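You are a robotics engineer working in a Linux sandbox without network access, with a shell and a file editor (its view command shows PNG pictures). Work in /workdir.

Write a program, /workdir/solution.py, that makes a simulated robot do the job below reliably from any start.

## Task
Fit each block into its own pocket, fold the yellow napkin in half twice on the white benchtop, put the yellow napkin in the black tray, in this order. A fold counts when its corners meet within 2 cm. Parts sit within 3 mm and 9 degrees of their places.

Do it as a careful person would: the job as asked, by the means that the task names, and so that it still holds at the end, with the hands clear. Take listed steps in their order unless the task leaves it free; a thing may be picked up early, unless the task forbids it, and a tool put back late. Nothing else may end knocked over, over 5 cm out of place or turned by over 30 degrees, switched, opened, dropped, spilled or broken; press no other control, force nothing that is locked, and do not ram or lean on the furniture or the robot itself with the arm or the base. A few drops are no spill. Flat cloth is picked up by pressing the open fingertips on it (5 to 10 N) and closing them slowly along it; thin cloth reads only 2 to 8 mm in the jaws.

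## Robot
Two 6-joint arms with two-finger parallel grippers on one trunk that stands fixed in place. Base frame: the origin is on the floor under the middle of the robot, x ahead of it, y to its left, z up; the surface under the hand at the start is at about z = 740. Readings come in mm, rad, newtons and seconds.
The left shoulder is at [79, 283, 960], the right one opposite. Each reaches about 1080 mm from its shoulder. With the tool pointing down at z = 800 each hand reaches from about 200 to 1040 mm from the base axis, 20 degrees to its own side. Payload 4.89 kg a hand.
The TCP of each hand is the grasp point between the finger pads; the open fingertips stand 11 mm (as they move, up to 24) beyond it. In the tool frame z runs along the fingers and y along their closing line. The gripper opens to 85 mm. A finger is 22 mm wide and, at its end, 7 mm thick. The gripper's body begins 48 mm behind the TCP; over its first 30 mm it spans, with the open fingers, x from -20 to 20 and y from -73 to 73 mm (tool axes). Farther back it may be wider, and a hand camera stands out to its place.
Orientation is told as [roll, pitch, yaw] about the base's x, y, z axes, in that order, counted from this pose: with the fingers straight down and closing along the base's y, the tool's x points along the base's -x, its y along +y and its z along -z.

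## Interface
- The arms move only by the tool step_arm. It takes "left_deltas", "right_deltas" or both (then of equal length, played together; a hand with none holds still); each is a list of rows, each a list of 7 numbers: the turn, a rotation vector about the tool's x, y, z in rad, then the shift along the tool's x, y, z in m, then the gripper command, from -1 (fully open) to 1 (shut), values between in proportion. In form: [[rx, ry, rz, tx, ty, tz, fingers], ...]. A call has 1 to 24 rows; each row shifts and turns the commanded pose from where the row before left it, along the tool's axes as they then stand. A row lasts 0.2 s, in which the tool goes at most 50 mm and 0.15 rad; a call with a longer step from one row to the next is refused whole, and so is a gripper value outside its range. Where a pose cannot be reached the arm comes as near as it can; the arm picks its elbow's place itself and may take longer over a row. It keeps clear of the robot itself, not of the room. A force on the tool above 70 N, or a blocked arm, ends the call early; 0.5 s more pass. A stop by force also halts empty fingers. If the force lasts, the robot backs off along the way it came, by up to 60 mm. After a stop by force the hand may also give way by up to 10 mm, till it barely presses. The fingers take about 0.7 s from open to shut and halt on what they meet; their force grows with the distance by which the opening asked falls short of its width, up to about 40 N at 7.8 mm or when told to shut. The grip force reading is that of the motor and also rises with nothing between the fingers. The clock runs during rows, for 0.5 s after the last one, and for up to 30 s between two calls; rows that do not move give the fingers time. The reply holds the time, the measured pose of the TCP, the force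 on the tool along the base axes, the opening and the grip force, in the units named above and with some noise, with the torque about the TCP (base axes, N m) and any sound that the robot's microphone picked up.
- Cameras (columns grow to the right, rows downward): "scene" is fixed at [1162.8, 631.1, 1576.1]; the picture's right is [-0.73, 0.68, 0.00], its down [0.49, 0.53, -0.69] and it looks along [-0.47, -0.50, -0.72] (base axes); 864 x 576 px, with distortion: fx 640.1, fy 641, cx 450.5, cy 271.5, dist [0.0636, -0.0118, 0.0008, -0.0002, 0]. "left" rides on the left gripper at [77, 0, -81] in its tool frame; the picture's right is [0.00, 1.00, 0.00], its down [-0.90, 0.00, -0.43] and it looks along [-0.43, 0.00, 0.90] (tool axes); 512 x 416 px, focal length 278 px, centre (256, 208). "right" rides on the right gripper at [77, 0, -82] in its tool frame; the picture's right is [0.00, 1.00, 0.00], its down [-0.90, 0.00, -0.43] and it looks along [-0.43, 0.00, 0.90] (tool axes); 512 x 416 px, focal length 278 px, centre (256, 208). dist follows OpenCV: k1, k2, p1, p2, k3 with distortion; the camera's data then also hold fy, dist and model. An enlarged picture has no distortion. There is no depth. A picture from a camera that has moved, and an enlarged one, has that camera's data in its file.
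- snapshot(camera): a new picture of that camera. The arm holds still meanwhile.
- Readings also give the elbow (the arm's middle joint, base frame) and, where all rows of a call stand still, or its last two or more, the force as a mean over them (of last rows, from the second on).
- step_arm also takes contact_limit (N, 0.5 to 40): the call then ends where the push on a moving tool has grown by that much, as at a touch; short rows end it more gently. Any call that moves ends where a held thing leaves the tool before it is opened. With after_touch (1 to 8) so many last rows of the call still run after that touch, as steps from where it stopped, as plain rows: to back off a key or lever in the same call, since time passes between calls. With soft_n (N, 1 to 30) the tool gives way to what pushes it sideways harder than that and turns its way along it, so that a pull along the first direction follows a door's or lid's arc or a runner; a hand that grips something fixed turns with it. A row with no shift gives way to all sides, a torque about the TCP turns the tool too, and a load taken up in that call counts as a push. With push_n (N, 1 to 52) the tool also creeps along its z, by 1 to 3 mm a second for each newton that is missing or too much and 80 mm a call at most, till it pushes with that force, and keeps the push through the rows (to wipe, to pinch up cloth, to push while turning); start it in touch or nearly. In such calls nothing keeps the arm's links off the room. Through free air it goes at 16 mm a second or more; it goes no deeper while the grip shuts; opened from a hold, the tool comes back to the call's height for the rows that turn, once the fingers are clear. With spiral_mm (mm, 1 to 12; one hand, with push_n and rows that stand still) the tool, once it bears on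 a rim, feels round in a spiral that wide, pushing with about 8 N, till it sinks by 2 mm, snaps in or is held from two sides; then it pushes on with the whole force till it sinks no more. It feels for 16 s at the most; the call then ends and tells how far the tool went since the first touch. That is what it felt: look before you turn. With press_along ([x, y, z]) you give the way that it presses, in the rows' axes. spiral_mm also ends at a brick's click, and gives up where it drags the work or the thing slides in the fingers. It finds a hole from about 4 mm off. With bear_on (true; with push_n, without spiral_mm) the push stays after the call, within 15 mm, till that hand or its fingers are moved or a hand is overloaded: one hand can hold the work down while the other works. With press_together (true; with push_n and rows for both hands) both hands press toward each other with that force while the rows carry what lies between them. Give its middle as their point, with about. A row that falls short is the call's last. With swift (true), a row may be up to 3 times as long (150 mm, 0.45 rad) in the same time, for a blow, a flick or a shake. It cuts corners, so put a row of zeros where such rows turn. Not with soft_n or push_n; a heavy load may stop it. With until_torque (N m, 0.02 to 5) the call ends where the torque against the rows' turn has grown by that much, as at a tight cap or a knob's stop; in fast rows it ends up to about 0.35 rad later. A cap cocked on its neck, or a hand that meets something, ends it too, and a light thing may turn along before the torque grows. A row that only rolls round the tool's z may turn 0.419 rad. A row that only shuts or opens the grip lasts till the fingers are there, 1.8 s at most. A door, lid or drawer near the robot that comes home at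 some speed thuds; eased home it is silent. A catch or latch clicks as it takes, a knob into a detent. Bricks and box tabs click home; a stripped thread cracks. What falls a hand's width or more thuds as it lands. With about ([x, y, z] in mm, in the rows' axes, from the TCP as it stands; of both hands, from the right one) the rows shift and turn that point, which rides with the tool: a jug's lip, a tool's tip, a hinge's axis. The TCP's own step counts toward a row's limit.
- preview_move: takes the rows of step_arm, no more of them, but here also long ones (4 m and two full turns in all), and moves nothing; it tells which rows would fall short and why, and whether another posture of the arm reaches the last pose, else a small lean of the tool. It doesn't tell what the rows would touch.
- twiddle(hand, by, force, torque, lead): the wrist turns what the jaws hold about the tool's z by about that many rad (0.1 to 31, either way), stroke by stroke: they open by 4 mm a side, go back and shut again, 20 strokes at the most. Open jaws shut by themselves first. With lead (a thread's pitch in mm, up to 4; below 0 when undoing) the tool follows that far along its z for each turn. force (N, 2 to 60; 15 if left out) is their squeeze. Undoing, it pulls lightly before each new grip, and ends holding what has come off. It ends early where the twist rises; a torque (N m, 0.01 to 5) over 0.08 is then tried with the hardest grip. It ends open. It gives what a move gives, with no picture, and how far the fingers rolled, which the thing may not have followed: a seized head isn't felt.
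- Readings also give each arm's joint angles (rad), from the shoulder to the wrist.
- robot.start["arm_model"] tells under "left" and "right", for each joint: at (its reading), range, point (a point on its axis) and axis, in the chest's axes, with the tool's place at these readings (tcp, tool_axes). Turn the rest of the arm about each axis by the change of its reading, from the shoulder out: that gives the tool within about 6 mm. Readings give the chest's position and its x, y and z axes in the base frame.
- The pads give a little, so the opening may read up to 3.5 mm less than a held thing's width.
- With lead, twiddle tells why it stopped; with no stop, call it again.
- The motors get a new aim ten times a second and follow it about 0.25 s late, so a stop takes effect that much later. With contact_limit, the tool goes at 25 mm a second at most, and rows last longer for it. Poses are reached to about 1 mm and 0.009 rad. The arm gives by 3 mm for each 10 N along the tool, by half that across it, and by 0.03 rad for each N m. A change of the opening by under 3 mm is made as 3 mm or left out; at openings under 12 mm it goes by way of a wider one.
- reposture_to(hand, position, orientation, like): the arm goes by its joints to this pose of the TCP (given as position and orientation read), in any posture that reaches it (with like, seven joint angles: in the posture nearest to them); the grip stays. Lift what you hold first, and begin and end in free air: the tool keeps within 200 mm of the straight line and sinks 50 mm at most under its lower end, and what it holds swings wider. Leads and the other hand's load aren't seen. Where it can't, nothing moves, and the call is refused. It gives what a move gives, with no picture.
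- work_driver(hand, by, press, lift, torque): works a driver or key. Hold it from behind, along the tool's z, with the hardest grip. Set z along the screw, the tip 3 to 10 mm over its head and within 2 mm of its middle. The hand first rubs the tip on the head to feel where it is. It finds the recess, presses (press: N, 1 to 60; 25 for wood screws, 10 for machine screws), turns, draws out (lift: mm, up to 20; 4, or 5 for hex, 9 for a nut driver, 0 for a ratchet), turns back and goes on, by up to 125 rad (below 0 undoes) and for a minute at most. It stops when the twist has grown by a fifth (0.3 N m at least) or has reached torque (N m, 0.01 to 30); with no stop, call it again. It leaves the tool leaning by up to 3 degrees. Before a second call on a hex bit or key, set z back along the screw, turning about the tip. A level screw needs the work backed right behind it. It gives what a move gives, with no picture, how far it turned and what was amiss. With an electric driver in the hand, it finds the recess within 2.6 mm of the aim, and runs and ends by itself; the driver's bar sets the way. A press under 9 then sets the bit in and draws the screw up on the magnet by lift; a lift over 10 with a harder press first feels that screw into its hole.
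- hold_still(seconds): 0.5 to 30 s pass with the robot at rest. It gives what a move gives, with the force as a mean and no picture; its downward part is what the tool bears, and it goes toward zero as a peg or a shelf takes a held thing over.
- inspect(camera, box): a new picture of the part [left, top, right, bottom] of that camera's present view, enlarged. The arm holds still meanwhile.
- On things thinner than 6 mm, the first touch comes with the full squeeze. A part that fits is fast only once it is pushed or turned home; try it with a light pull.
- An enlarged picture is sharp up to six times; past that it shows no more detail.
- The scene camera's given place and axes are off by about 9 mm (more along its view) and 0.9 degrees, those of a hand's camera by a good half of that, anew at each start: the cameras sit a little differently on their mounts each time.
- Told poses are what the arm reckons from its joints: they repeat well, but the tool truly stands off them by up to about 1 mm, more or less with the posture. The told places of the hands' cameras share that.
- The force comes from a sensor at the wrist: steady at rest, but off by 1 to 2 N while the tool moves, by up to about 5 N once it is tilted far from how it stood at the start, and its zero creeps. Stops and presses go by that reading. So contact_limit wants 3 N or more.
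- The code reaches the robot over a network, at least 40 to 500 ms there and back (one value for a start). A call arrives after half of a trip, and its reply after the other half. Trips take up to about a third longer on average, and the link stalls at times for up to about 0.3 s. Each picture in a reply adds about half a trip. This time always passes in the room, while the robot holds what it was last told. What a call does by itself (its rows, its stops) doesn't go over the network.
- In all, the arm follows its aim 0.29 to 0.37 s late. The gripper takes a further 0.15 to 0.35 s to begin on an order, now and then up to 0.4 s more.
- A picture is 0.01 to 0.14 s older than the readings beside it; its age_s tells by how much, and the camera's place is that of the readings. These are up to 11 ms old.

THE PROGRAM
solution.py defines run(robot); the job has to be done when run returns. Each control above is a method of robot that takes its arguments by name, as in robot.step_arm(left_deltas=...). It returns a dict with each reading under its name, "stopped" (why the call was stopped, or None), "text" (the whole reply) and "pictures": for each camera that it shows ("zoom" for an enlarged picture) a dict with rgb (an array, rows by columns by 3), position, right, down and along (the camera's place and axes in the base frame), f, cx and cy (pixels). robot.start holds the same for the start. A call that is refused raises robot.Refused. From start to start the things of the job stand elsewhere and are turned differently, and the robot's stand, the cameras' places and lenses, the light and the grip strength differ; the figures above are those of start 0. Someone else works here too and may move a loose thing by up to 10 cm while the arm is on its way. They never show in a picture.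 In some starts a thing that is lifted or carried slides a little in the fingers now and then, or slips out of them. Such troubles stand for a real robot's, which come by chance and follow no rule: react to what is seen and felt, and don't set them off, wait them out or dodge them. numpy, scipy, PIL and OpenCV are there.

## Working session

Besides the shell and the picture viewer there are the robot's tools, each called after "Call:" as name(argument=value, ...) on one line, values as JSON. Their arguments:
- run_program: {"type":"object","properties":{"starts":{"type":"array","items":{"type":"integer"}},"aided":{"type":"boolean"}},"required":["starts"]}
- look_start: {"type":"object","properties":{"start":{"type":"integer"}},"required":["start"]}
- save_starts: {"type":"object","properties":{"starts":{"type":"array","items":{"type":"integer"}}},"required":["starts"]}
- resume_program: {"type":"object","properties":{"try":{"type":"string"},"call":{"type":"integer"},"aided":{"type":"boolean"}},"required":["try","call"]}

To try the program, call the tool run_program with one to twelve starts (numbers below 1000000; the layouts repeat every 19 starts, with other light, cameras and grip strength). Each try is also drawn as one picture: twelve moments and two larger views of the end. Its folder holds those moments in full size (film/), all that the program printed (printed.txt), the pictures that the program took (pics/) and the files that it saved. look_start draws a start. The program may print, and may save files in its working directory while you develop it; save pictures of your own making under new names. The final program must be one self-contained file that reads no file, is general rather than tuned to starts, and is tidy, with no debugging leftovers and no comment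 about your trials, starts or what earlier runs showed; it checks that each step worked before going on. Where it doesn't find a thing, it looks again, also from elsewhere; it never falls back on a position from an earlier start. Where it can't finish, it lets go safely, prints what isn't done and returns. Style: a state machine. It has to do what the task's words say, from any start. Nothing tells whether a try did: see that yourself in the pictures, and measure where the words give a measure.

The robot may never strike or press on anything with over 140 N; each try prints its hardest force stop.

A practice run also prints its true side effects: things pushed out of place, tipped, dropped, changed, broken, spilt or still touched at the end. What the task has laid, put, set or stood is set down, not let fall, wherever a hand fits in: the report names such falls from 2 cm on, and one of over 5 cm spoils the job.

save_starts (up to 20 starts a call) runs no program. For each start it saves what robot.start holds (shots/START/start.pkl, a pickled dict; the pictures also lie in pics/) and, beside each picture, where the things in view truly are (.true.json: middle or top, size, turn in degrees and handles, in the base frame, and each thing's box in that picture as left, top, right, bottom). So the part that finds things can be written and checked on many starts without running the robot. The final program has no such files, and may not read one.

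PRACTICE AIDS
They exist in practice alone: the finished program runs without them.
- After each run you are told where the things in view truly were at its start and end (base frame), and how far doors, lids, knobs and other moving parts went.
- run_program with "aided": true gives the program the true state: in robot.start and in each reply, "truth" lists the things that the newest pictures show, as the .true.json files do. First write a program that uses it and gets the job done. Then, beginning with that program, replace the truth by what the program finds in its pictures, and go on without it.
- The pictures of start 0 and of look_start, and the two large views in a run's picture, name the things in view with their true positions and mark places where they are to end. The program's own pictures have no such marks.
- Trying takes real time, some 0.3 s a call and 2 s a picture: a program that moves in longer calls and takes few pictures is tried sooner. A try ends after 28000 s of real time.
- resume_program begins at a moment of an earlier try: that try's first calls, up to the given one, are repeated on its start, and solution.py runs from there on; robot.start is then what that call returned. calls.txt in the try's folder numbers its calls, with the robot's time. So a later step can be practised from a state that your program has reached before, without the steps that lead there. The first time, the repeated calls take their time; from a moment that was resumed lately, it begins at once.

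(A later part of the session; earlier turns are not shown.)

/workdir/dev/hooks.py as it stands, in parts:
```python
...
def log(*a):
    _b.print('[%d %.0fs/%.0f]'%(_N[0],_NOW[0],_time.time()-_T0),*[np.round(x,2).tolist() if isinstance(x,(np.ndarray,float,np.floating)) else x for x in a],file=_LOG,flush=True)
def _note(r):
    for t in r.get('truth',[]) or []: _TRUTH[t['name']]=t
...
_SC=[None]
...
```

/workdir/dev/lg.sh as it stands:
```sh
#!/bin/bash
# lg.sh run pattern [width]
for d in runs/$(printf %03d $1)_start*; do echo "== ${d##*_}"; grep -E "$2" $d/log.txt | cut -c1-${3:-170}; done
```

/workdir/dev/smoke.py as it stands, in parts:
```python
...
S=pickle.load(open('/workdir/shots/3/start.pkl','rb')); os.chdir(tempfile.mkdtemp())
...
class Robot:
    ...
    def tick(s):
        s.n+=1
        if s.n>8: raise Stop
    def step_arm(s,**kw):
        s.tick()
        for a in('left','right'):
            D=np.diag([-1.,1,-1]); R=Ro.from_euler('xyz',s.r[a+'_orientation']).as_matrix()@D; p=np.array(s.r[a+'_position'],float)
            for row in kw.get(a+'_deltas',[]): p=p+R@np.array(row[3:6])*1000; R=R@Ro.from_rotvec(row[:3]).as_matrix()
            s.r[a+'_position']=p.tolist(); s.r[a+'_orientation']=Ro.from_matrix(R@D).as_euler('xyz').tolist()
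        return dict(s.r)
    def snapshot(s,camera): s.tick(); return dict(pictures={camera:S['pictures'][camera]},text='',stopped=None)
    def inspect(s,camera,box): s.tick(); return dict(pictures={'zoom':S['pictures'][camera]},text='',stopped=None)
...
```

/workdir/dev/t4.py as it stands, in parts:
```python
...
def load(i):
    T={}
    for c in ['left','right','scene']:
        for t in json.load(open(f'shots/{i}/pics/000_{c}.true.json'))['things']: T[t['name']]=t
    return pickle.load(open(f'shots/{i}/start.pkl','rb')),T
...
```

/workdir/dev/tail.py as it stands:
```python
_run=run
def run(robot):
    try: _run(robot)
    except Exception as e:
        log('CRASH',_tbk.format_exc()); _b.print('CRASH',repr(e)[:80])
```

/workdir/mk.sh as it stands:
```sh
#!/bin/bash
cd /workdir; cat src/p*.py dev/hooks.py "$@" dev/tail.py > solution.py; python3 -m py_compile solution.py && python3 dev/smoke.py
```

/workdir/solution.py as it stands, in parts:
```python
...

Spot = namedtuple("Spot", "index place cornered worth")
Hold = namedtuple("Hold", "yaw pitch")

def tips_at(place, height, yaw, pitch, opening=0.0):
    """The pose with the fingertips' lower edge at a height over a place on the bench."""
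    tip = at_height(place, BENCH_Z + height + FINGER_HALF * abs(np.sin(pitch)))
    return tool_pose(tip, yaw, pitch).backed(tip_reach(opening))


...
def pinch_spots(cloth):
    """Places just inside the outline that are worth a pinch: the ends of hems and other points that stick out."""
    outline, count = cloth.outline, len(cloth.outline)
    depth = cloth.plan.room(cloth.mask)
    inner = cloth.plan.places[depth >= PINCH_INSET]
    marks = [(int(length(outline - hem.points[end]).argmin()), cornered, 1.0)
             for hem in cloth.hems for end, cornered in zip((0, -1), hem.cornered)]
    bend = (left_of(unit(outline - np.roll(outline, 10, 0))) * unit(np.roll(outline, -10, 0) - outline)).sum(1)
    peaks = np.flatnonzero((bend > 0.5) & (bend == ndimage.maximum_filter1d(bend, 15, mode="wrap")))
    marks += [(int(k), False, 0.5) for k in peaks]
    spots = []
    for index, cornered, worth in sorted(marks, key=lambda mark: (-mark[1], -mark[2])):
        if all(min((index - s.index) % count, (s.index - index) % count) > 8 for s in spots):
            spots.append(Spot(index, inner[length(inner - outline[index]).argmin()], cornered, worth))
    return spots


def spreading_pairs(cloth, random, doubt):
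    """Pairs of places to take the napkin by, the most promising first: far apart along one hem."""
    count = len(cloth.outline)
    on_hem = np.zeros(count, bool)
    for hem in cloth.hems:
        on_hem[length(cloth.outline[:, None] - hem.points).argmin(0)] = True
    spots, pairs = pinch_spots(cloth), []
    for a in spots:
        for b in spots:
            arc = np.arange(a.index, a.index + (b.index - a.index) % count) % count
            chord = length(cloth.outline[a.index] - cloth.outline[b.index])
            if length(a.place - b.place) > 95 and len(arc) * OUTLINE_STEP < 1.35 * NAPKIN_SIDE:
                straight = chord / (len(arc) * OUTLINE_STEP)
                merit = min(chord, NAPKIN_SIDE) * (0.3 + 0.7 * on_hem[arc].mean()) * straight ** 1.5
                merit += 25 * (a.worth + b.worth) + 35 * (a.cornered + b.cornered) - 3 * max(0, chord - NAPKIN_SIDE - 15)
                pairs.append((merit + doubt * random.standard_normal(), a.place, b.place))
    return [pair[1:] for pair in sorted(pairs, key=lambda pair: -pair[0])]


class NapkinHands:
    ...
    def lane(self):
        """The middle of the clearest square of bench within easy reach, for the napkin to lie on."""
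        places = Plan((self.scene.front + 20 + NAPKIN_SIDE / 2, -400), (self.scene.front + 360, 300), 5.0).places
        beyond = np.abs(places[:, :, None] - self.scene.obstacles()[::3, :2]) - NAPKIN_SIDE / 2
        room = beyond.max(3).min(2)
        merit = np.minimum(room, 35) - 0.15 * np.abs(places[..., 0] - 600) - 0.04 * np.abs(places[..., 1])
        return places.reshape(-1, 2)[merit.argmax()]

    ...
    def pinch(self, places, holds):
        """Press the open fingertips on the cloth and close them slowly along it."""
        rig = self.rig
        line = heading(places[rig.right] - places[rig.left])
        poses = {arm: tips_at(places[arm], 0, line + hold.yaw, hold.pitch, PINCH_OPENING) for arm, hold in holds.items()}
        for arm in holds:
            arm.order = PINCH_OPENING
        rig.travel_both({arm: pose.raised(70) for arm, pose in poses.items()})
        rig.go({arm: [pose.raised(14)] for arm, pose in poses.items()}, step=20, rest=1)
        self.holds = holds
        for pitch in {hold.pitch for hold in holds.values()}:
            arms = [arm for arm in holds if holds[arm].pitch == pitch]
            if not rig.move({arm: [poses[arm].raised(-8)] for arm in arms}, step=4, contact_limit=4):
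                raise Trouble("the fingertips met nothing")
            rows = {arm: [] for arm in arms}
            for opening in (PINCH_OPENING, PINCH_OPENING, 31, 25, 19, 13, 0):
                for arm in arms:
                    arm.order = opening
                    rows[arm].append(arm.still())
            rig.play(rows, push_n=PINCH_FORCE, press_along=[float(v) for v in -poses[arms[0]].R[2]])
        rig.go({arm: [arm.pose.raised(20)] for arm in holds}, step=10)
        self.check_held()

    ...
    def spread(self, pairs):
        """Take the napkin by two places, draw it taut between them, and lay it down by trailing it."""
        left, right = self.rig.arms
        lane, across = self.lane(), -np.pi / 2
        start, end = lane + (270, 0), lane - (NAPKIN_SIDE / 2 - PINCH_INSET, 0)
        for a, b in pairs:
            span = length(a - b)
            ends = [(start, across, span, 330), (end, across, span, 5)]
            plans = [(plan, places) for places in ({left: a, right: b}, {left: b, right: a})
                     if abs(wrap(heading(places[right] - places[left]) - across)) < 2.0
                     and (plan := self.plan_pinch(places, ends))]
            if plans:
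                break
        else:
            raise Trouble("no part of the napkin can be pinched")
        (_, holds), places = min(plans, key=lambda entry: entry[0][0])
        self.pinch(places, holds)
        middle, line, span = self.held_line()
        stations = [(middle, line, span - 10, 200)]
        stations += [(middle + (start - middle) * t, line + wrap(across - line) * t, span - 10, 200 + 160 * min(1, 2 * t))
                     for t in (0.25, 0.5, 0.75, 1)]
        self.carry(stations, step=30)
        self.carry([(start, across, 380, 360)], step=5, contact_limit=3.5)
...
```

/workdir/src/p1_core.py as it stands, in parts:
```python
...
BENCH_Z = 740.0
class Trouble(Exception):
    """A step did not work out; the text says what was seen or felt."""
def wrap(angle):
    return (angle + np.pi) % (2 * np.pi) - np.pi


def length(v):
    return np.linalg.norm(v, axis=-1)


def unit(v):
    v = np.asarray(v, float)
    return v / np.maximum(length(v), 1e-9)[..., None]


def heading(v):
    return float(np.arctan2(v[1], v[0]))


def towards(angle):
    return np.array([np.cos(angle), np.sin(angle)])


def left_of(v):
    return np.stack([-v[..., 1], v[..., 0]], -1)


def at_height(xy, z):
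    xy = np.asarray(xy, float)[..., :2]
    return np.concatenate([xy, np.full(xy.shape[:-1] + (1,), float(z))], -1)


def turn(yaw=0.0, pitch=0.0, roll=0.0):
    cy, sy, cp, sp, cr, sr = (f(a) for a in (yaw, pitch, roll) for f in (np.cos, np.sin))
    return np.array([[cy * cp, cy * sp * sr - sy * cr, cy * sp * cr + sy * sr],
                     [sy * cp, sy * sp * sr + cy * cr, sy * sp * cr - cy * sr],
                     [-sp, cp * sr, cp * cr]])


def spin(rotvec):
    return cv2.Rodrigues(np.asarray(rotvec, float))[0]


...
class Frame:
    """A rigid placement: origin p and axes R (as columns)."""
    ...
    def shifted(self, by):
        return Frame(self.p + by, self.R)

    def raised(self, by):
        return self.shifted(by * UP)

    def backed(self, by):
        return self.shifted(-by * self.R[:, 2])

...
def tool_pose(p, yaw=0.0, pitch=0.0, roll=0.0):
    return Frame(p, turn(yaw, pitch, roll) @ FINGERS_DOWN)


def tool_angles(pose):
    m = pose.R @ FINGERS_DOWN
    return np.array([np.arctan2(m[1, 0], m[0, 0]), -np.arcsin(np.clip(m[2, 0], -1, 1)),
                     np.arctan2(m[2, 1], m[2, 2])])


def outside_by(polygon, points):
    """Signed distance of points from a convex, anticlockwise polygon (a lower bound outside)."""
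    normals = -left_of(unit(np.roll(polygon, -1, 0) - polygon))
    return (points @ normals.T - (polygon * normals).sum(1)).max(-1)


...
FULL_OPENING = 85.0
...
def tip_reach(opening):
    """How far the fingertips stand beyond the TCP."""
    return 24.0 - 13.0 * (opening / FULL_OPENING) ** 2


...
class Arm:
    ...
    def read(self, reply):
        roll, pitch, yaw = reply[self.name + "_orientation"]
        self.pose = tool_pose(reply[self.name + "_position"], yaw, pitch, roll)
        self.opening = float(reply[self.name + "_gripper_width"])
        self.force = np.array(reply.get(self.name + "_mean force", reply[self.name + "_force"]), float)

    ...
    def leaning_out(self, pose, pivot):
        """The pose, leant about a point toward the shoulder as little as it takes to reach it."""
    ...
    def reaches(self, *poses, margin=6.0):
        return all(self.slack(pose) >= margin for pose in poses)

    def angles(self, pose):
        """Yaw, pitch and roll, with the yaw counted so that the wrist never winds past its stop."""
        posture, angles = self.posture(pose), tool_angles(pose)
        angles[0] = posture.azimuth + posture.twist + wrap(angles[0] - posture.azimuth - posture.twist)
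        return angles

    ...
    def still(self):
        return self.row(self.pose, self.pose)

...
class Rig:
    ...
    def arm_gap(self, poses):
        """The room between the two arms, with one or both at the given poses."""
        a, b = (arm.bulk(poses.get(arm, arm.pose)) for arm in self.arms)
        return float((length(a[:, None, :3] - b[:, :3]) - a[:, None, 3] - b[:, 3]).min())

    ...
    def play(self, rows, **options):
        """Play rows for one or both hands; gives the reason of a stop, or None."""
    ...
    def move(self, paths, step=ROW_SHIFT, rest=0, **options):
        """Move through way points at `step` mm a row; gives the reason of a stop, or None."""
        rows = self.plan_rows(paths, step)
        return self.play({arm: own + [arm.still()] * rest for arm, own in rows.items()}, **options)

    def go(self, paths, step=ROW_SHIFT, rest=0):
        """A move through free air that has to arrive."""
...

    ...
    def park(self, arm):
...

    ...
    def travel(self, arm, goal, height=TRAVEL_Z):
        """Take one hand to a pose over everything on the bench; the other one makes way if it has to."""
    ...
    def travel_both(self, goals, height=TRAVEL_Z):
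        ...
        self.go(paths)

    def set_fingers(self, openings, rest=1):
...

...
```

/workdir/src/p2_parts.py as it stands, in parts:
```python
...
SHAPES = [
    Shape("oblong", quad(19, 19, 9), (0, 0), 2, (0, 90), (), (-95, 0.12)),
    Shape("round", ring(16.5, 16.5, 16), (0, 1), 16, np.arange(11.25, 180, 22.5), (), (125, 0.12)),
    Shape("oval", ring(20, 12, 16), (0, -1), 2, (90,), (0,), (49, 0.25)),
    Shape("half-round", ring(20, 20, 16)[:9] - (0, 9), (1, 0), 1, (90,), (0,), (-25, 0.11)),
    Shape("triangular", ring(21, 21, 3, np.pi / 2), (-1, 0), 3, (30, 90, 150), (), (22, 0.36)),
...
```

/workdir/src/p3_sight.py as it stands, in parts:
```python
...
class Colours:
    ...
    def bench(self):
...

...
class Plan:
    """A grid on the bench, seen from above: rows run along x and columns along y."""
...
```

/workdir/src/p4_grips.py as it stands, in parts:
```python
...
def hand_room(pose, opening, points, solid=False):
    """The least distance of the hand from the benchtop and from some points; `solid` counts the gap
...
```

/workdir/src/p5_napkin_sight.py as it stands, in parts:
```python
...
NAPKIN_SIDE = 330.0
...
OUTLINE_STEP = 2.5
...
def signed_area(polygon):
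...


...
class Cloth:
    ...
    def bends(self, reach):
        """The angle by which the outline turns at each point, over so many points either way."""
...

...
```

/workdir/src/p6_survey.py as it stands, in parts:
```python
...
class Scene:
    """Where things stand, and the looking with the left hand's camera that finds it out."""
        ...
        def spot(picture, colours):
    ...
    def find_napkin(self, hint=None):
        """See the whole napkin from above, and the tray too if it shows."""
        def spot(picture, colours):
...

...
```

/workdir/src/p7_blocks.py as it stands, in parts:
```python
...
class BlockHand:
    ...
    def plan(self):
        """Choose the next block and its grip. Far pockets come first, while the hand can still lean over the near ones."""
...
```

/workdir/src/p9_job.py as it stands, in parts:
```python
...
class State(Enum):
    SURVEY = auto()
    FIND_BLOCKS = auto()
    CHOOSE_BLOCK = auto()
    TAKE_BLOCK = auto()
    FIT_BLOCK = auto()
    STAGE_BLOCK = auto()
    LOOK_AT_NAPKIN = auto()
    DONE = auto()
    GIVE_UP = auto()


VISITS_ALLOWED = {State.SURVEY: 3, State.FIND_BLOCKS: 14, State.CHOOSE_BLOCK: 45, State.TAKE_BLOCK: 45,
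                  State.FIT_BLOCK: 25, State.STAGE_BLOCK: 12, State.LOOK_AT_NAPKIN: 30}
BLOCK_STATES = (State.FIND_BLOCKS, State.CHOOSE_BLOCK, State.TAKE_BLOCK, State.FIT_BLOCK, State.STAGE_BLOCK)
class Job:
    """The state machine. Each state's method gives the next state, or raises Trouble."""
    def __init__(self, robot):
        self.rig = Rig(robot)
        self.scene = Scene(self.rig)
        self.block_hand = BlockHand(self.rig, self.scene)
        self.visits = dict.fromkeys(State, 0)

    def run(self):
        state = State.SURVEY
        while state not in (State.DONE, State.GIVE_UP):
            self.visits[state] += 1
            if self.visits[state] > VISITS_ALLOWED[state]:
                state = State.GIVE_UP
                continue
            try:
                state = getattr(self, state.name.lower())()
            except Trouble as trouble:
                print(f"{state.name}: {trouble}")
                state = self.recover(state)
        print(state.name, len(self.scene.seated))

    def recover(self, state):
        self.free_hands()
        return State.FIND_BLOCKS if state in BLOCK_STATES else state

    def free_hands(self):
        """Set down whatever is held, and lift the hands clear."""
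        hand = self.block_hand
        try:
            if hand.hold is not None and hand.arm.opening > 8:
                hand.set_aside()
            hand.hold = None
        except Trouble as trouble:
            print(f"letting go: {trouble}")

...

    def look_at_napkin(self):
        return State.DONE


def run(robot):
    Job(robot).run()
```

```bash
cd /workdir && grep -h -B1 "'contact_limit': 3.5" runs/006_*/log.txt | grep -v "^--" | sed -E 's/ a\[[^]]*\]//g; s/step_arm//; s/\{[^}]*\}/STR/; s/the force on the tool changed.*//; s/\[[0-9]+ [0-9]+s\/[0-9]+\] +//; s/p\[[0-9.]+, ([-0-9.]+), [0-9.]+\]/y\1/g' | paste - - | cut -c1-230
```

```text
18  l y31.6 f[1.4, -1.3, 2.5] w1.6 r y-130.7 f[1.3, 0.4, -0.7] w3.6	23 STR l y44.4 f[1.1, -3.7, 2.2] w1.6 r y-144.7 f[1.0, 2.6, -0.2] w3.6 stopped in row 5 (right hand): 
19  l y99.8 f[0.2, 0.6, -0.8] w1.6 r y-99.6 f[-0.5, 0.2, 0.2] w2.0	19 STR l y125.6 f[-0.1, -1.6, 0.1] w1.6 r y-125.4 f[-0.2, 2.2, 0.4] w2.0 stopped in row 8 (left hand): 
21  l y-14.6 f[-0.4, 0.8, -0.6] w2.0 r y-174.4 f[0.4, -0.2, 0.1] w1.7	23 STR l y57.4 f[-0.4, -1.3, 0.5] w2.0 r y-248.7 f[0.9, 1.8, 0.5] w1.7 stopped in row 17 (right hand): 
24  l y33.3 f[-0.1, 0.2, 0.5] w2.3 r y-226.6 f[0.5, -0.3, -0.4] w1.7	12 STR l y45.6 f[-0.7, 1.1, 0.4] w2.3 r y-239.3 f[0.3, -0.1, 0.0] w1.7 stopped in row 5 (right hand): 
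22  l y-92.5 f[-2.0, -0.2, 0.1] w2.0 r y-330.0 f[0.8, 1.3, -1.2] w2.0	15 STR l y-24.0 f[-1.0, -2.8, -0.3] w2.0 r y-398.8 f[0.2, 4.3, -0.9] w2.0 stopped in row 15 (left hand): 
17  l y2.7 f[-2.2, 0.6, -3.8] w2.9 r y-196.9 f[0.0, -0.8, -1.1] w2.4	19 STR l y48.9 f[-1.7, -1.1, -3.6] w2.9 r y-245.2 f[0.1, 0.6, 0.0] w2.4 stopped in row 12 (right hand): 
1  l y28.4 f[-1.6, 1.0, -3.8] w1.9 r y-224.0 f[-0.3, -1.4, -0.6] w2.4	14 STR l y40.7 f[-2.1, -1.6, -3.1] w1.9 r y-237.3 f[-0.1, 1.1, -0.9] w2.4 stopped in row 5 (left hand): 
17  l y41.8 f[0.6, -0.4, -1.2] w1.3 r y-139.9 f[0.4, -0.3, -1.5] w2.6	21 STR l y85.1 f[0.4, -0.7, -1.0] w0.0 r y-183.1 f[0.0, 0.5, -1.2] w2.6 stopped in row 10 (left hand): the held thing left the tool; the commanded pose is now t
17  l y26.5 f[-0.8, 0.6, -0.9] w2.9 r y-111.8 f[0.4, -0.6, -1.4] w1.6	24 STR l y60.5 f[-0.9, -0.9, -1.0] w2.9 r y-143.6 f[0.0, 1.6, -0.7] w1.6 stopped in row 9 (right hand): 
21  l y51.7 f[-0.2, 0.0, -0.8] w8.3 r y-149.9 f[0.2, 0.2, -1.6] w2.6	19 STR l y66.4 f[-0.2, -1.7, -0.6] w8.3 r y-165.0 f[0.3, 1.8, -1.5] w2.6 stopped in row 6 (right hand): 
19  l y45.9 f[-1.0, -1.1, -0.9] w2.1 r y-136.2 f[-1.4, 1.3, 1.1] w2.1	20 STR l y79.8 f[-0.3, -2.7, -0.6] w2.1 r y-170.0 f[-0.9, 3.2, 0.3] w2.1 stopped in row 10 (right hand): 
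17  l y-10.6 f[0.1, 1.1, -1.6] w1.9 r y-205.4 f[-0.4, -0.7, 0.0] w1.9	19 STR l y12.7 f[0.1, -1.6, -2.3] w1.9 r y-227.7 f[0.1, 1.7, -0.5] w1.9 stopped in row 7 (left hand): 
21  l y-103.4 f[1.1, 0.5, 0.3] w1.6 r y-289.4 f[0.3, -0.2, -2.0] w16.1	21 STR l y-55.8 f[1.5, -1.6, 0.0] w1.6 r y-339.0 f[0.2, 1.6, -2.0] w16.1 stopped in row 13 (right hand): 
21  l y-68.2 f[1.5, -0.3, -0.1] w2.1 r y-328.3 f[0.1, 0.2, -0.1] w2.1	13 STR l y-60.6 f[1.0, -2.6, 0.0] w2.1 r y-337.1 f[0.2, 3.3, -0.2] w2.1 stopped in row 4 (left hand): 
19  l y67.5 f[-0.6, 0.5, -0.4] w3.1 r y-175.7 f[0.6, 0.2, 0.2] w2.0	14 STR l y135.7 f[-0.3, -2.0, 0.2] w3.1 r y-245.6 f[0.8, 1.8, 0.6] w2.0
21  l y38.5 f[0.2, 0.0, 0.0] w2.0 r y-150.3 f[0.6, 0.3, 0.5] w2.0 stops so far: 1, the hardest at 89 N	20 STR l y132.9 f[0.0, -2.9, -0.4] w2.0 r y-240.5 f[0.4, 2.4, 0.3] w2.0 stops so far: 1, the hardest at 89 N stopped in row 20 
21  l y70.8 f[-0.3, 0.0, -0.8] w2.0 r y-176.6 f[-9.6, -1.6, -2.1] w5.5 stops so far: 2, the hardest at 91 N	14 STR l y101.8 f[0.6, -0.8, -0.8] w2.0 r y-207.8 f[-8.9, -1.6, -2.2] w5.5 stops so far: 2, the hardest at 91 N stopped in
24  l y73.5 f[-0.1, -0.2, -0.3] w1.6 r y-182.7 f[0.5, 0.4, 0.4] w2.0 stops so far: 2, the hardest at 91 N	13 STR l y89.4 f[0.1, -1.9, -0.2] w1.6 r y-198.3 f[1.0, 2.1, 0.1] w2.0 stops so far: 2, the hardest at 91 N stopped in row 6
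```

```bash
cd /workdir && cat > src/p8_napkin.py <<'E'
# ---------------------------------------------------------------- handling the napkin

PINCH_OPENING = 38.0
PINCH_INSET = 18.0
PINCH_FORCE = 7.0
FINGER_HALF = 11.0
ACROSS = -np.pi / 2
OPT = dict(wipe=35, release=4, swings=(0, 0.4, -0.4, 0.8, -0.8), runup=105, opening=38.0)

Spot = namedtuple("Spot", "index place cornered worth")
Hold = namedtuple("Hold", "yaw pitch")
Station = namedtuple("Station", "middle line span height tilt", defaults=(0.0,))


def tips_at(place, height, yaw, pitch, opening=0.0):
    """The pose with the fingertips' lower edge at a height over a place on the bench."""
    tip = at_height(place, BENCH_Z + height + FINGER_HALF * abs(np.sin(pitch)))
    return tool_pose(tip, yaw, pitch).backed(tip_reach(opening))


def tip_of(arm):
    return arm.pose.backed(-tip_reach(arm.opening)).p


def pinch_spots(cloth):
    """Places just inside the outline that are worth a pinch: the ends of hems and other points that stick out."""
    outline, count = cloth.outline, len(cloth.outline)
    inner = cloth.plan.places[cloth.depth >= PINCH_INSET]
    marks = [(int(length(outline - hem.points[end]).argmin()), cornered, 1.0)
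             for hem in cloth.hems for end, cornered in zip((0, -1), hem.cornered)]
    bend = cloth.bends(10)
    peaks = np.flatnonzero((bend > 0.55) & (bend == ndimage.maximum_filter1d(bend, 15, mode="wrap")))
    marks += [(int(k), False, 0.5) for k in peaks]
    marks += [(k, False, -0.5) for k in range(0, count, 6)]
    spots = []
    for index, cornered, worth in sorted(marks, key=lambda mark: (-mark[1], -mark[2])):
        if all(min((index - s.index) % count, (s.index - index) % count) > 8 for s in spots):
            spots.append(Spot(index, inner[length(inner - outline[index]).argmin()], cornered, worth))
    return spots


def spreading_pairs(cloth, random, doubt):
    """Pairs of places to take the napkin by, the most promising first: far apart along one hem."""
    count = len(cloth.outline)
    on_hem = np.zeros(count, bool)
    for hem in cloth.hems:
        on_hem[length(cloth.outline[:, None] - hem.points).argmin(0)] = True
    spots, pairs = pinch_spots(cloth), []
    luck = {spot.index: doubt * random.standard_normal() for spot in spots}
    for a in spots:
        for b in spots:
            arc = np.arange(a.index, a.index + (b.index - a.index) % count) % count
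            chord = length(cloth.outline[a.index] - cloth.outline[b.index])
            if length(a.place - b.place) > 95 and len(arc) * OUTLINE_STEP < 1.35 * NAPKIN_SIDE:
                straight = chord / (len(arc) * OUTLINE_STEP)
                merit = min(chord, NAPKIN_SIDE) * (0.3 + 0.7 * on_hem[arc].mean()) * straight ** 1.5
                merit += 25 * (a.worth + b.worth) + 35 * (a.cornered + b.cornered) - 3 * max(0, chord - NAPKIN_SIDE - 15)
                pairs.append((merit + luck[a.index] + luck[b.index], a.place, b.place))
    return [pair[1:] for pair in sorted(pairs, key=lambda pair: -pair[0])]


class NapkinHands:
    """Both hands at work on the napkin. A station tells where they are: the middle between their
    fingertips, the heading of the line from the left one to the right one, their distance and height."""

    def __init__(self, rig, scene):
        self.rig, self.scene = rig, scene
        self.holds = {}

    def lane(self):
        """The middle of the clearest square of bench within easy reach, for the napkin to lie on."""
        places = Plan((self.scene.front + 25 + NAPKIN_SIDE / 2, -400), (self.scene.front + 360, 300), 5.0).places
        beyond = np.abs(places[:, :, None] - self.scene.obstacles()[::3, :2]) - NAPKIN_SIDE / 2
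        room = beyond.max(3).min(2)
        merit = np.minimum(room, 35) - 0.15 * np.abs(places[..., 0] - 600) - 0.04 * np.abs(places[..., 1])
        return places.reshape(-1, 2)[merit.argmax()]

    def poses(self, station, holds=None):
        poses = {}
        along = towards(station.line)
        for arm, hold in (holds or self.holds).items():
            pose = tips_at(station.middle - arm.side * along * station.span / 2, station.height, station.line + hold.yaw, hold.pitch)
            tip = pose.backed(-tip_reach(0)).p
            pose = Frame(tip, spin(station.tilt * at_height(along, 0))) @ pose.shifted(-tip)
            poses[arm] = arm.leaning_out(pose, tip)
        return poses

    def hold_options(self, arm, place, line, stations, swings):
        """The holds that a hand can take at a place and keep through some stations, with their costs and poses."""
        obstacles = self.scene.obstacles()
        options = []
        for swing in swings:
            for flip in (0, np.pi):
                for pitch in (0, -0.2, 0.2, -0.38, 0.38, -0.52, 0.55):
                    hold = Hold((arm is self.rig.right) * np.pi + flip + swing, pitch)
                    pose = tips_at(place, 0, line + hold.yaw, pitch, PINCH_OPENING)
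                    if not arm.reaches(pose, pose.raised(70)) or hand_room(pose.raised(5), PINCH_OPENING, obstacles, True) < 4:
                        continue
                    later = [self.poses(station, {arm: hold})[arm] for station in stations]
                    wound = [arm.angles(p)[0] - arm.angles(pose)[0] - wrap(s.line - line) for p, s in zip(later, stations)]
                    if arm.reaches(*later) and np.abs(wound).max() < 1.5:
                        options.append((abs(pitch) + 0.6 * abs(swing - swings[0]) + 0.1 * flip, hold, [pose] + later))
        return options

    def plan_pinch(self, places, stations, swings):
        """The cost of the easiest holds at a place for each hand, and those holds; None if there are none."""
        left, right = self.rig.arms
        line = heading(places[right] - places[left])
        options = [self.hold_options(arm, places[arm], line, stations, swings) for arm in (left, right)]
        pairs = sorted(((a[0] + b[0] + 0.1 * (a[1].pitch != b[1].pitch), a, b) for a in options[0] for b in options[1]),
                       key=lambda pair: pair[0])
        for cost, a, b in pairs[:400]:
            if all(self.rig.arm_gap({left: p, right: q}) > 12 for p, q in zip(a[2], b[2])):
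                return cost, {left: a[1], right: b[1]}
        return None

    def pinch(self, places, holds, line):
        """Press the open fingertips on the cloth and close them slowly along it."""
        rig, opening = self.rig, OPT['opening']
        poses = {arm: tips_at(places[arm], 0, line + hold.yaw, hold.pitch, opening) for arm, hold in holds.items()}
        for arm in holds:
            arm.order = opening
        if len(holds) == 2:
            rig.travel_both({arm: pose.raised(70) for arm, pose in poses.items()})
        else:
            rig.travel(*next((arm, pose.raised(70)) for arm, pose in poses.items()))
        rig.go({arm: [pose.raised(40)] for arm, pose in poses.items()}, step=20)
        self.holds = dict(holds)
        for pitch in {hold.pitch for hold in holds.values()}:
            arms = [arm for arm in holds if holds[arm].pitch == pitch]
            for _ in range(3):
                touched = rig.move({arm: [poses[arm].raised(-8)] for arm in arms}, step=5, contact_limit=4)
                height = max(arm.pose.p[2] - poses[arm].p[2] for arm in arms)
                if height < 12 or max(arm.force[2] for arm in arms) > 3:
                    break
            if not touched or height > 16:
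                raise Trouble(f"the fingertips came to rest {height:.0f} mm over the bench")
            rows = {arm: [] for arm in arms}
            for order in (opening, *np.arange(opening, 12.5, -6.25), 0):
                for arm in arms:
                    arm.order = order
                    rows[arm].append(arm.still())
            rig.play(rows, push_n=PINCH_FORCE, press_along=[float(v) for v in -poses[arms[0]].R[2]])
        self.check_held()
        rig.go({arm: [arm.pose.raised(20)] for arm in holds}, step=10)
        self.check_held()

    def check_held(self):
        for arm in self.holds:
            if not 0.5 < arm.opening < 12:
                raise Trouble(f"the {arm.name} jaws read {arm.opening:.1f} mm, which is not a pinch of cloth")

    def station(self):
        a, b = (tip_of(arm) for arm in self.rig.arms)
        return Station((a + b)[:2] / 2, heading(b - a), float(length((b - a)[:2])), (a[2] + b[2]) / 2 - BENCH_Z)

    def paths(self, stations):
        poses = [self.poses(station) for station in stations]
        return {arm: [pose[arm] for pose in poses] for arm in self.holds}

    def carry(self, stations, step=25):
        self.rig.go(self.paths(stations), step)
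        self.check_held()

    def draw_taut(self, station):
        """Move the hands apart till the cloth between them pulls; gives their distance."""
        def pull():
            return (self.rig.left.force - self.rig.right.force)[:2] @ towards(station.line) / 2

        slack = pull()
        for _ in range(3):
            stopped = self.rig.move(self.paths([station._replace(span=NAPKIN_SIDE + 20)]), 5, contact_limit=3.5)
            self.check_held()
            if not stopped or pull() - slack > 1.0:
                break
        return self.station().span

    def let_go(self, wipe=(0, 0)):
        """Open the fingers, stroke the pinched hem flat by a shift, and lift them."""
        arms, self.holds = list(self.holds), {}
        self.rig.set_fingers({arm: OPT['opening'] for arm in arms})
        away = at_height(wipe, 0)
        self.rig.go({arm: [arm.pose.shifted(away).raised(z) for z in (tip_reach(arm.opening) - tip_reach(0), 40, 110)] for arm in arms},
                    step=(7, 14, 40))

    def trail(self, start, end, drop):
        """Lower hanging cloth on to the bench while drawing it toward the robot, and let go."""
        self.carry([start._replace(height=drop + 10), start._replace(middle=start.middle - (OPT['runup'] + 5, 0), height=drop - 50),
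                    end._replace(middle=end.middle + (50, 0), height=40), end._replace(middle=end.middle + (20, 0), height=22)],
                   step=(20, 22, 22, 15))
        self.rig.move(self.paths([end]), 5, contact_limit=5)
        self.let_go((-OPT['wipe'], 0))

    def spread(self, pairs):
        """Take the napkin by two places, draw it taut between them, and lay it down by trailing it."""
        left, right = self.rig.arms
        lane = self.lane()
        start = Station(lane + (NAPKIN_SIDE / 2 + OPT['runup'], 0), ACROSS, 0, NAPKIN_SIDE + 25)
        end = Station(lane - (NAPKIN_SIDE / 2 - PINCH_INSET, 0), ACROSS, 0, OPT['release'])
        for a, b in pairs[:60]:
            span = max(length(a - b), 170)
            plans = [(plan, places) for places in ({left: a, right: b}, {left: b, right: a})
                     if abs(wrap(heading(places[right] - places[left]) - ACROSS)) < 2.0
                     and (plan := self.plan_pinch(places, [s._replace(span=span) for s in (start, end)], OPT['swings']))]
            if plans:
                break
        else:
            raise Trouble("no part of the napkin can be pinched")
        (_, holds), places = min(plans, key=lambda entry: entry[0][0])
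        self.pinch(places, holds, heading(places[right] - places[left]))
        here = self.station()
        here = here._replace(span=here.span - 10, height=200)
        turning = wrap(ACROSS - here.line)
        self.carry([here] + [Station(here.middle + (start.middle - here.middle) * t, here.line + turning * t, here.span,
                                     200 + (start.height - 200) * min(1, 2 * t)) for t in (0.25, 0.5, 0.75, 1)], step=30)
        span = min(self.draw_taut(start) - 10, NAPKIN_SIDE - 2 * PINCH_INSET + 10)
        drop = float(np.hypot(NAPKIN_SIDE - PINCH_INSET, 0.5 * max(0, NAPKIN_SIDE - 2 * PINCH_INSET - span)))
        self.trail(start._replace(span=span), end._replace(span=span), drop)

    def lay_from_one_hand(self, arm):
        """Let the napkin hang from one hand, and trail it on to the bench."""
        lane, other = self.lane(), self.rig.other(arm)
        other.order = PINCH_OPENING
        self.rig.set_fingers({other: PINCH_OPENING})
        self.rig.go({other: [other.pose.raised(40).shifted((0, other.side * 80, 0))]})
        self.rig.park(other)
        yaw, pitch, _ = tool_angles(arm.pose)
        self.holds = {arm: Hold(yaw - ACROSS, self.holds[arm].pitch)}
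        start = Station(lane + (NAPKIN_SIDE / 2 + 70, 0), ACROSS, 0, NAPKIN_SIDE + 60)
        self.carry([start._replace(middle=tip_of(arm)[:2], height=max(200, tip_of(arm)[2] - BENCH_Z)), start], step=30)
        self.trail(start, Station(lane - (NAPKIN_SIDE / 2 - PINCH_INSET, 0), ACROSS, 0, 8), start.height - 10)

    def put_down(self):
        """Set down whatever cloth the hands still hold, and lift them."""
        holding = [arm for arm in self.holds if 0.5 < arm.opening < 12]
        if holding and tip_of(holding[0])[2] > BENCH_Z + 60:
            self.lay_from_one_hand(holding[0])
        elif self.holds:
            self.rig.move({arm: [arm.pose.raised(BENCH_Z + 5 - tip_of(arm)[2])] for arm in holding or self.holds}, 5, contact_limit=4)
            self.let_go()
E
cat >> src/p5_napkin_sight.py <<'E'

    def rectangle(self):
        """The corners (anticlockwise) of the four-sided figure that runs along most of the outline."""
        corners = cv2.boxPoints(cv2.minAreaRect(np.float32(self.outline))).astype(float)
        corners = corners if signed_area(corners) > 0 else corners[::-1]
        for tolerance in (25, 10, 5):
            lines = []
            for a, b in zip(corners, np.roll(corners, -1, 0)):
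                along, off = (self.outline - a) @ unit(b - a), (self.outline - a) @ left_of(unit(b - a))
                near = (np.abs(off) < tolerance) & (along > 10) & (along < length(b - a) - 10)
                if near.sum() < 10:
                    return corners
                vx, vy, x, y = cv2.fitLine(np.float32(self.outline[near]), cv2.DIST_HUBER, 0, 0.01, 0.01).ravel()
                lines.append(np.cross((x, y, 1), (x + vx, y + vy, 1)))
            meets = np.cross(np.roll(lines, 1, 0), lines)
            corners = meets[:, :2] / meets[:, 2:]
        return corners

    def misfit(self, corners):
        """How far the outline strays from a figure at the worst, and how far it keeps from its corners."""
        return max(np.abs(outside_by(corners, self.outline)).max(), length(self.outline[:, None] - corners).min(0).max() / 1.4)
E
python3 - <<'E'
s=open('/workdir/src/p9_job.py').read()
s=s.replace("    LOOK_AT_NAPKIN = auto()\n","    LOOK_AT_NAPKIN = auto()\n    SPREAD = auto()\n    FOLD_ONCE = auto()\n")
s=s.replace("State.LOOK_AT_NAPKIN: 30}","State.LOOK_AT_NAPKIN: 30, State.SPREAD: 6, State.FOLD_ONCE: 3}")
s=s.replace('''        self.visits = dict''','''        self.napkin_hands = NapkinHands(self.rig, self.scene)
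        self.random = np.random.default_rng(0)
        self.napkin_hint = None
        self.visits = dict''')
s=s.replace('''        return State.FIND_BLOCKS if state in BLOCK_STATES else state
''','''        return State.FIND_BLOCKS if state in BLOCK_STATES else state if state is State.SURVEY else State.LOOK_AT_NAPKIN
''')
s=s.replace('''            hand.hold = None
''','''            hand.hold = None
            self.napkin_hands.put_down()
''')
s=s.replace('''    def look_at_napkin(self):
        return State.DONE
''','''    def look_at_napkin(self):
        self.rig.left.order = FULL_OPENING
        self.rig.park(self.rig.right)
        cloth = self.scene.find_napkin(self.napkin_hint)
        self.napkin_hint = None
        corners = cloth.rectangle()
        sides = length(corners - np.roll(corners, 1, 0))
        flat = np.abs(sides - NAPKIN_SIDE).max() < 12 and cloth.misfit(corners) < 9
        return State.FOLD_ONCE if flat else State.SPREAD

    def spread(self):
        self.napkin_hint = self.napkin_hands.lane()
        self.napkin_hands.spread(spreading_pairs(self.scene.napkin, self.random, 4 + 3 * self.visits[State.SPREAD]))
        return State.LOOK_AT_NAPKIN

    def fold_once(self):
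        return State.DONE
''')
open('/workdir/src/p9_job.py','w').write(s)
E
cat >> dev/hooks.py <<'E'
def nap(): return _TRUTH['yellow napkin']
def own(): return np.array(nap()['own_corners'])
def lognap(tag):
    n=nap(); O=own(); log('NAP',tag,np.int32(O).tolist(),'open',n['lies_open'],'top',n['top_z'])
_fn=Scene.find_napkin
def _fn2(self,hint=None):
    c=_fn(self,hint); r=c.rectangle()
    if 'yellow napkin' in _TRUTH: lognap('')
    log('CLOTH area',c.area/330**2,'sides',length(r-np.roll(r,1,0)).round(),'misfit',c.misfit(r),'hems',[(int(h.span),sum(h.cornered)) for h in c.hems[:4]]); return c
Scene.find_napkin=_fn2
_pi=NapkinHands.pinch
def _pi2(self,places,holds,line):
    log('PINCH',*[(a.name[0],places[a].round().tolist(),np.round(h,2).tolist(),'corner at %.0f'%length(own()[:,:2]-places[a]).min() if 'yellow napkin' in _TRUTH else '') for a,h in holds.items()])
    _pi(self,places,holds,line); log('PINCHED',[a.opening for a in holds])
NapkinHands.pinch=_pi2
_dt=NapkinHands.draw_taut
def _dt2(self,s):
    r=_dt(self,s); log('TAUT',r); return r
NapkinHands.draw_taut=_dt2
E
./mk.sh
```

```text
smoke ok
```

```bash
cd /workdir && cat > dev/res.py <<'E'
# res.py run start call STATE -> dev/resume.py (shim for resume_program)
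exec(open('dev/common.py').read())
run,st,call,state=int(sys.argv[1]),int(sys.argv[2]),int(sys.argv[3]),sys.argv[4]
d=f'runs/{run:03d}_start{st}'; T={}; tints={}
if os.path.exists(d+'/shim.pkl'): D=pickle.load(open(d+'/shim.pkl','rb'))
else:
    for f in sorted(glob.glob(d+'/k/*.pkl')):
        if int(f.split('/')[-1][:-4])>call: break
        k=pickle.load(open(f,'rb')); T.update({t['name']:t for t in k['truth'] or []})
        if k.get('tint') is not None: tints[k['camera']]=k['tint'].tolist()
    s=start(st%19)[0]; T={**start(st%19)[1],**T}
    D=dict(model=s['arm_model'],chest=s['chest position'],fix=[x.tolist() for x in k['fix']['left']],tints=tints,board=[*T['block board']['centre'][:2],T['block board']['yaw']],tray=T['kit tray']['top'][:2])
open('dev/resume.py','w').write(f'''_D={D!r}
def resumed(robot):
    _pk.dump(_D,open('shim.pkl','wb'))
    class P:
        Refused=robot.Refused
        def __getattr__(s,n): return getattr(robot,n)
    p=P(); r=dict(robot.hold_still(seconds=0.5)); pics={{}}
    for c in ('left','right','scene'):
        q=robot.snapshot(camera=c); pics[c]=q['pictures'][c]; _note(q)
    r.update(arm_model=_D['model'],pictures=pics); r['chest position']=_D['chest']; p.start=r
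    job=Job(p); S=job.scene; job.rig.left.fix=Frame(*_D['fix']); S.tints.update({{k:np.array(v) for k,v in _D['tints'].items()}})
    S.board=Frame([*_D['board'][:2],760],turn(np.radians(_D['board'][2]))); S.tray=Frame([*_D['tray'],740]); S.front=_D['tray'][0]-197; S.seated=set(SHAPES)
    _SC[0]=S; return job
def run(robot):
    resumed(robot).run(State.{state})
''')
E
sed -i 's/    def run(self):\n        state = State.SURVEY//' src/p9_job.py && python3 - <<'E'
s=open('/workdir/src/p9_job.py').read()
s=s.replace("    def run(self):\n        state = State.SURVEY\n","    def run(self, state=State.SURVEY):\n")
open('/workdir/src/p9_job.py','w').write(s)
s=open('/workdir/dev/smoke.py').read()
s=s.replace("    def snapshot(","    def hold_still(s,seconds): return dict(s.r)\n    def snapshot(").replace("if s.n>8","if s.n>12")
open('/workdir/dev/smoke.py','w').write(s)
E
python3 dev/res.py 8 15 197 LOOK_AT_NAPKIN && ./mk.sh dev/resume.py; tail -3 runs/008_start15/calls.txt | cut -c1-150
```

```text
smoke ok
195 303.0 s inspect
196 308.1 s step_arm
197 308.2 s inspect
```

Call:
resume_program(try="008_start15", call=197, aided=true)

```text
start 15: the program ran to its end; ended at 494 s after 70 calls; force stops 0; side effects: none; picture: runs/009_start15/film.png
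truly, at the start (base frame, mm): block board middle [955.0, 77.0, 750.0], turned 40.0 degrees; square block middle [925.0, 253.0, 761.0], turned 166.0 degrees; round block middle [708.0, 32.0, 761.0], turned -103.0 degrees; hexagonal block middle [652.0, -49.0, 761.0], turned -45.0 degrees; triangular block middle [817.0, 362.0, 761.0], turned 133.0 degrees; oblong block middle [677.0, 112.0, 761.0], turned -30.0 degrees; half-round block middle [810.0, 13.0, 761.0], turned -86.0 degrees; pentagonal block middle [741.0, 303.0, 761.0], turned 18.0 degrees; oval block middle [792.0, 108.0, 761.0], turned -159.0 degrees; trapezoid block middle [647.0, 395.0, 761.0], turned -75.0 degrees; yellow napkin middle [818.0, -199.0, 760.0], its own corners [[808.0, -108.0, 741.0], [742.0, -179.0, 741.0], [819.0, -292.0, 741.0], [905.0, -139.0, 741.0]], 27% lying open; white benchtop top [925.0, -150.0, 740.0], turned -90.0 degrees; kit tray top [770.0, -485.0, 744.0], turned -90.0 degrees; black tray middle [770.0, -485.0, 755.0], turned -90.0 degrees
truly, at the end (base frame, mm): block board middle [955.0, 77.0, 750.0], turned 40.0 degrees; square block middle [877.0, 84.0, 768.0], turned 129.0 degrees; round block middle [919.0, 119.0, 768.0], turned -95.0 degrees; hexagonal block middle [962.0, 155.0, 768.0], turned -21.0 degrees; triangular block middle [910.0, 37.0, 768.0], turned 160.0 degrees; oblong block middle [955.0, 77.0, 768.0], turned 39.0 degrees; half-round block middle [997.0, 114.0, 768.0], turned 40.0 degrees; pentagonal block middle [948.0, 0.0, 768.0], turned -33.0 degrees; oval block middle [990.0, 34.0, 768.0], turned -141.0 degrees; trapezoid block middle [1034.0, 69.0, 768.0], turned 40.0 degrees; yellow napkin middle [752.0, -188.0, 742.0], its own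 corners [[915.0, -20.0, 744.0], [596.0, -30.0, 759.0], [598.0, -357.0, 756.0], [917.0, -350.0, 741.0]], 97% lying open; white benchtop top [925.0, -150.0, 740.0], turned -90.0 degrees; kit tray top [770.0, -485.0, 744.0], turned -90.0 degrees
```

```bash
cd /workdir; wc -l src/*.py dev/hooks.py; cat mk.sh
```

```text
  483 src/p1_core.py
   78 src/p2_parts.py
  350 src/p3_sight.py
  103 src/p4_grips.py
  186 src/p5_napkin_sight.py
  193 src/p6_survey.py
  178 src/p7_blocks.py
  240 src/p8_napkin.py
  126 src/p9_job.py
   78 dev/hooks.py
 2015 total
#!/bin/bash
cd /workdir; cat src/p*.py dev/hooks.py "$@" dev/tail.py > solution.py; python3 -m py_compile solution.py && python3 dev/smoke.py
```

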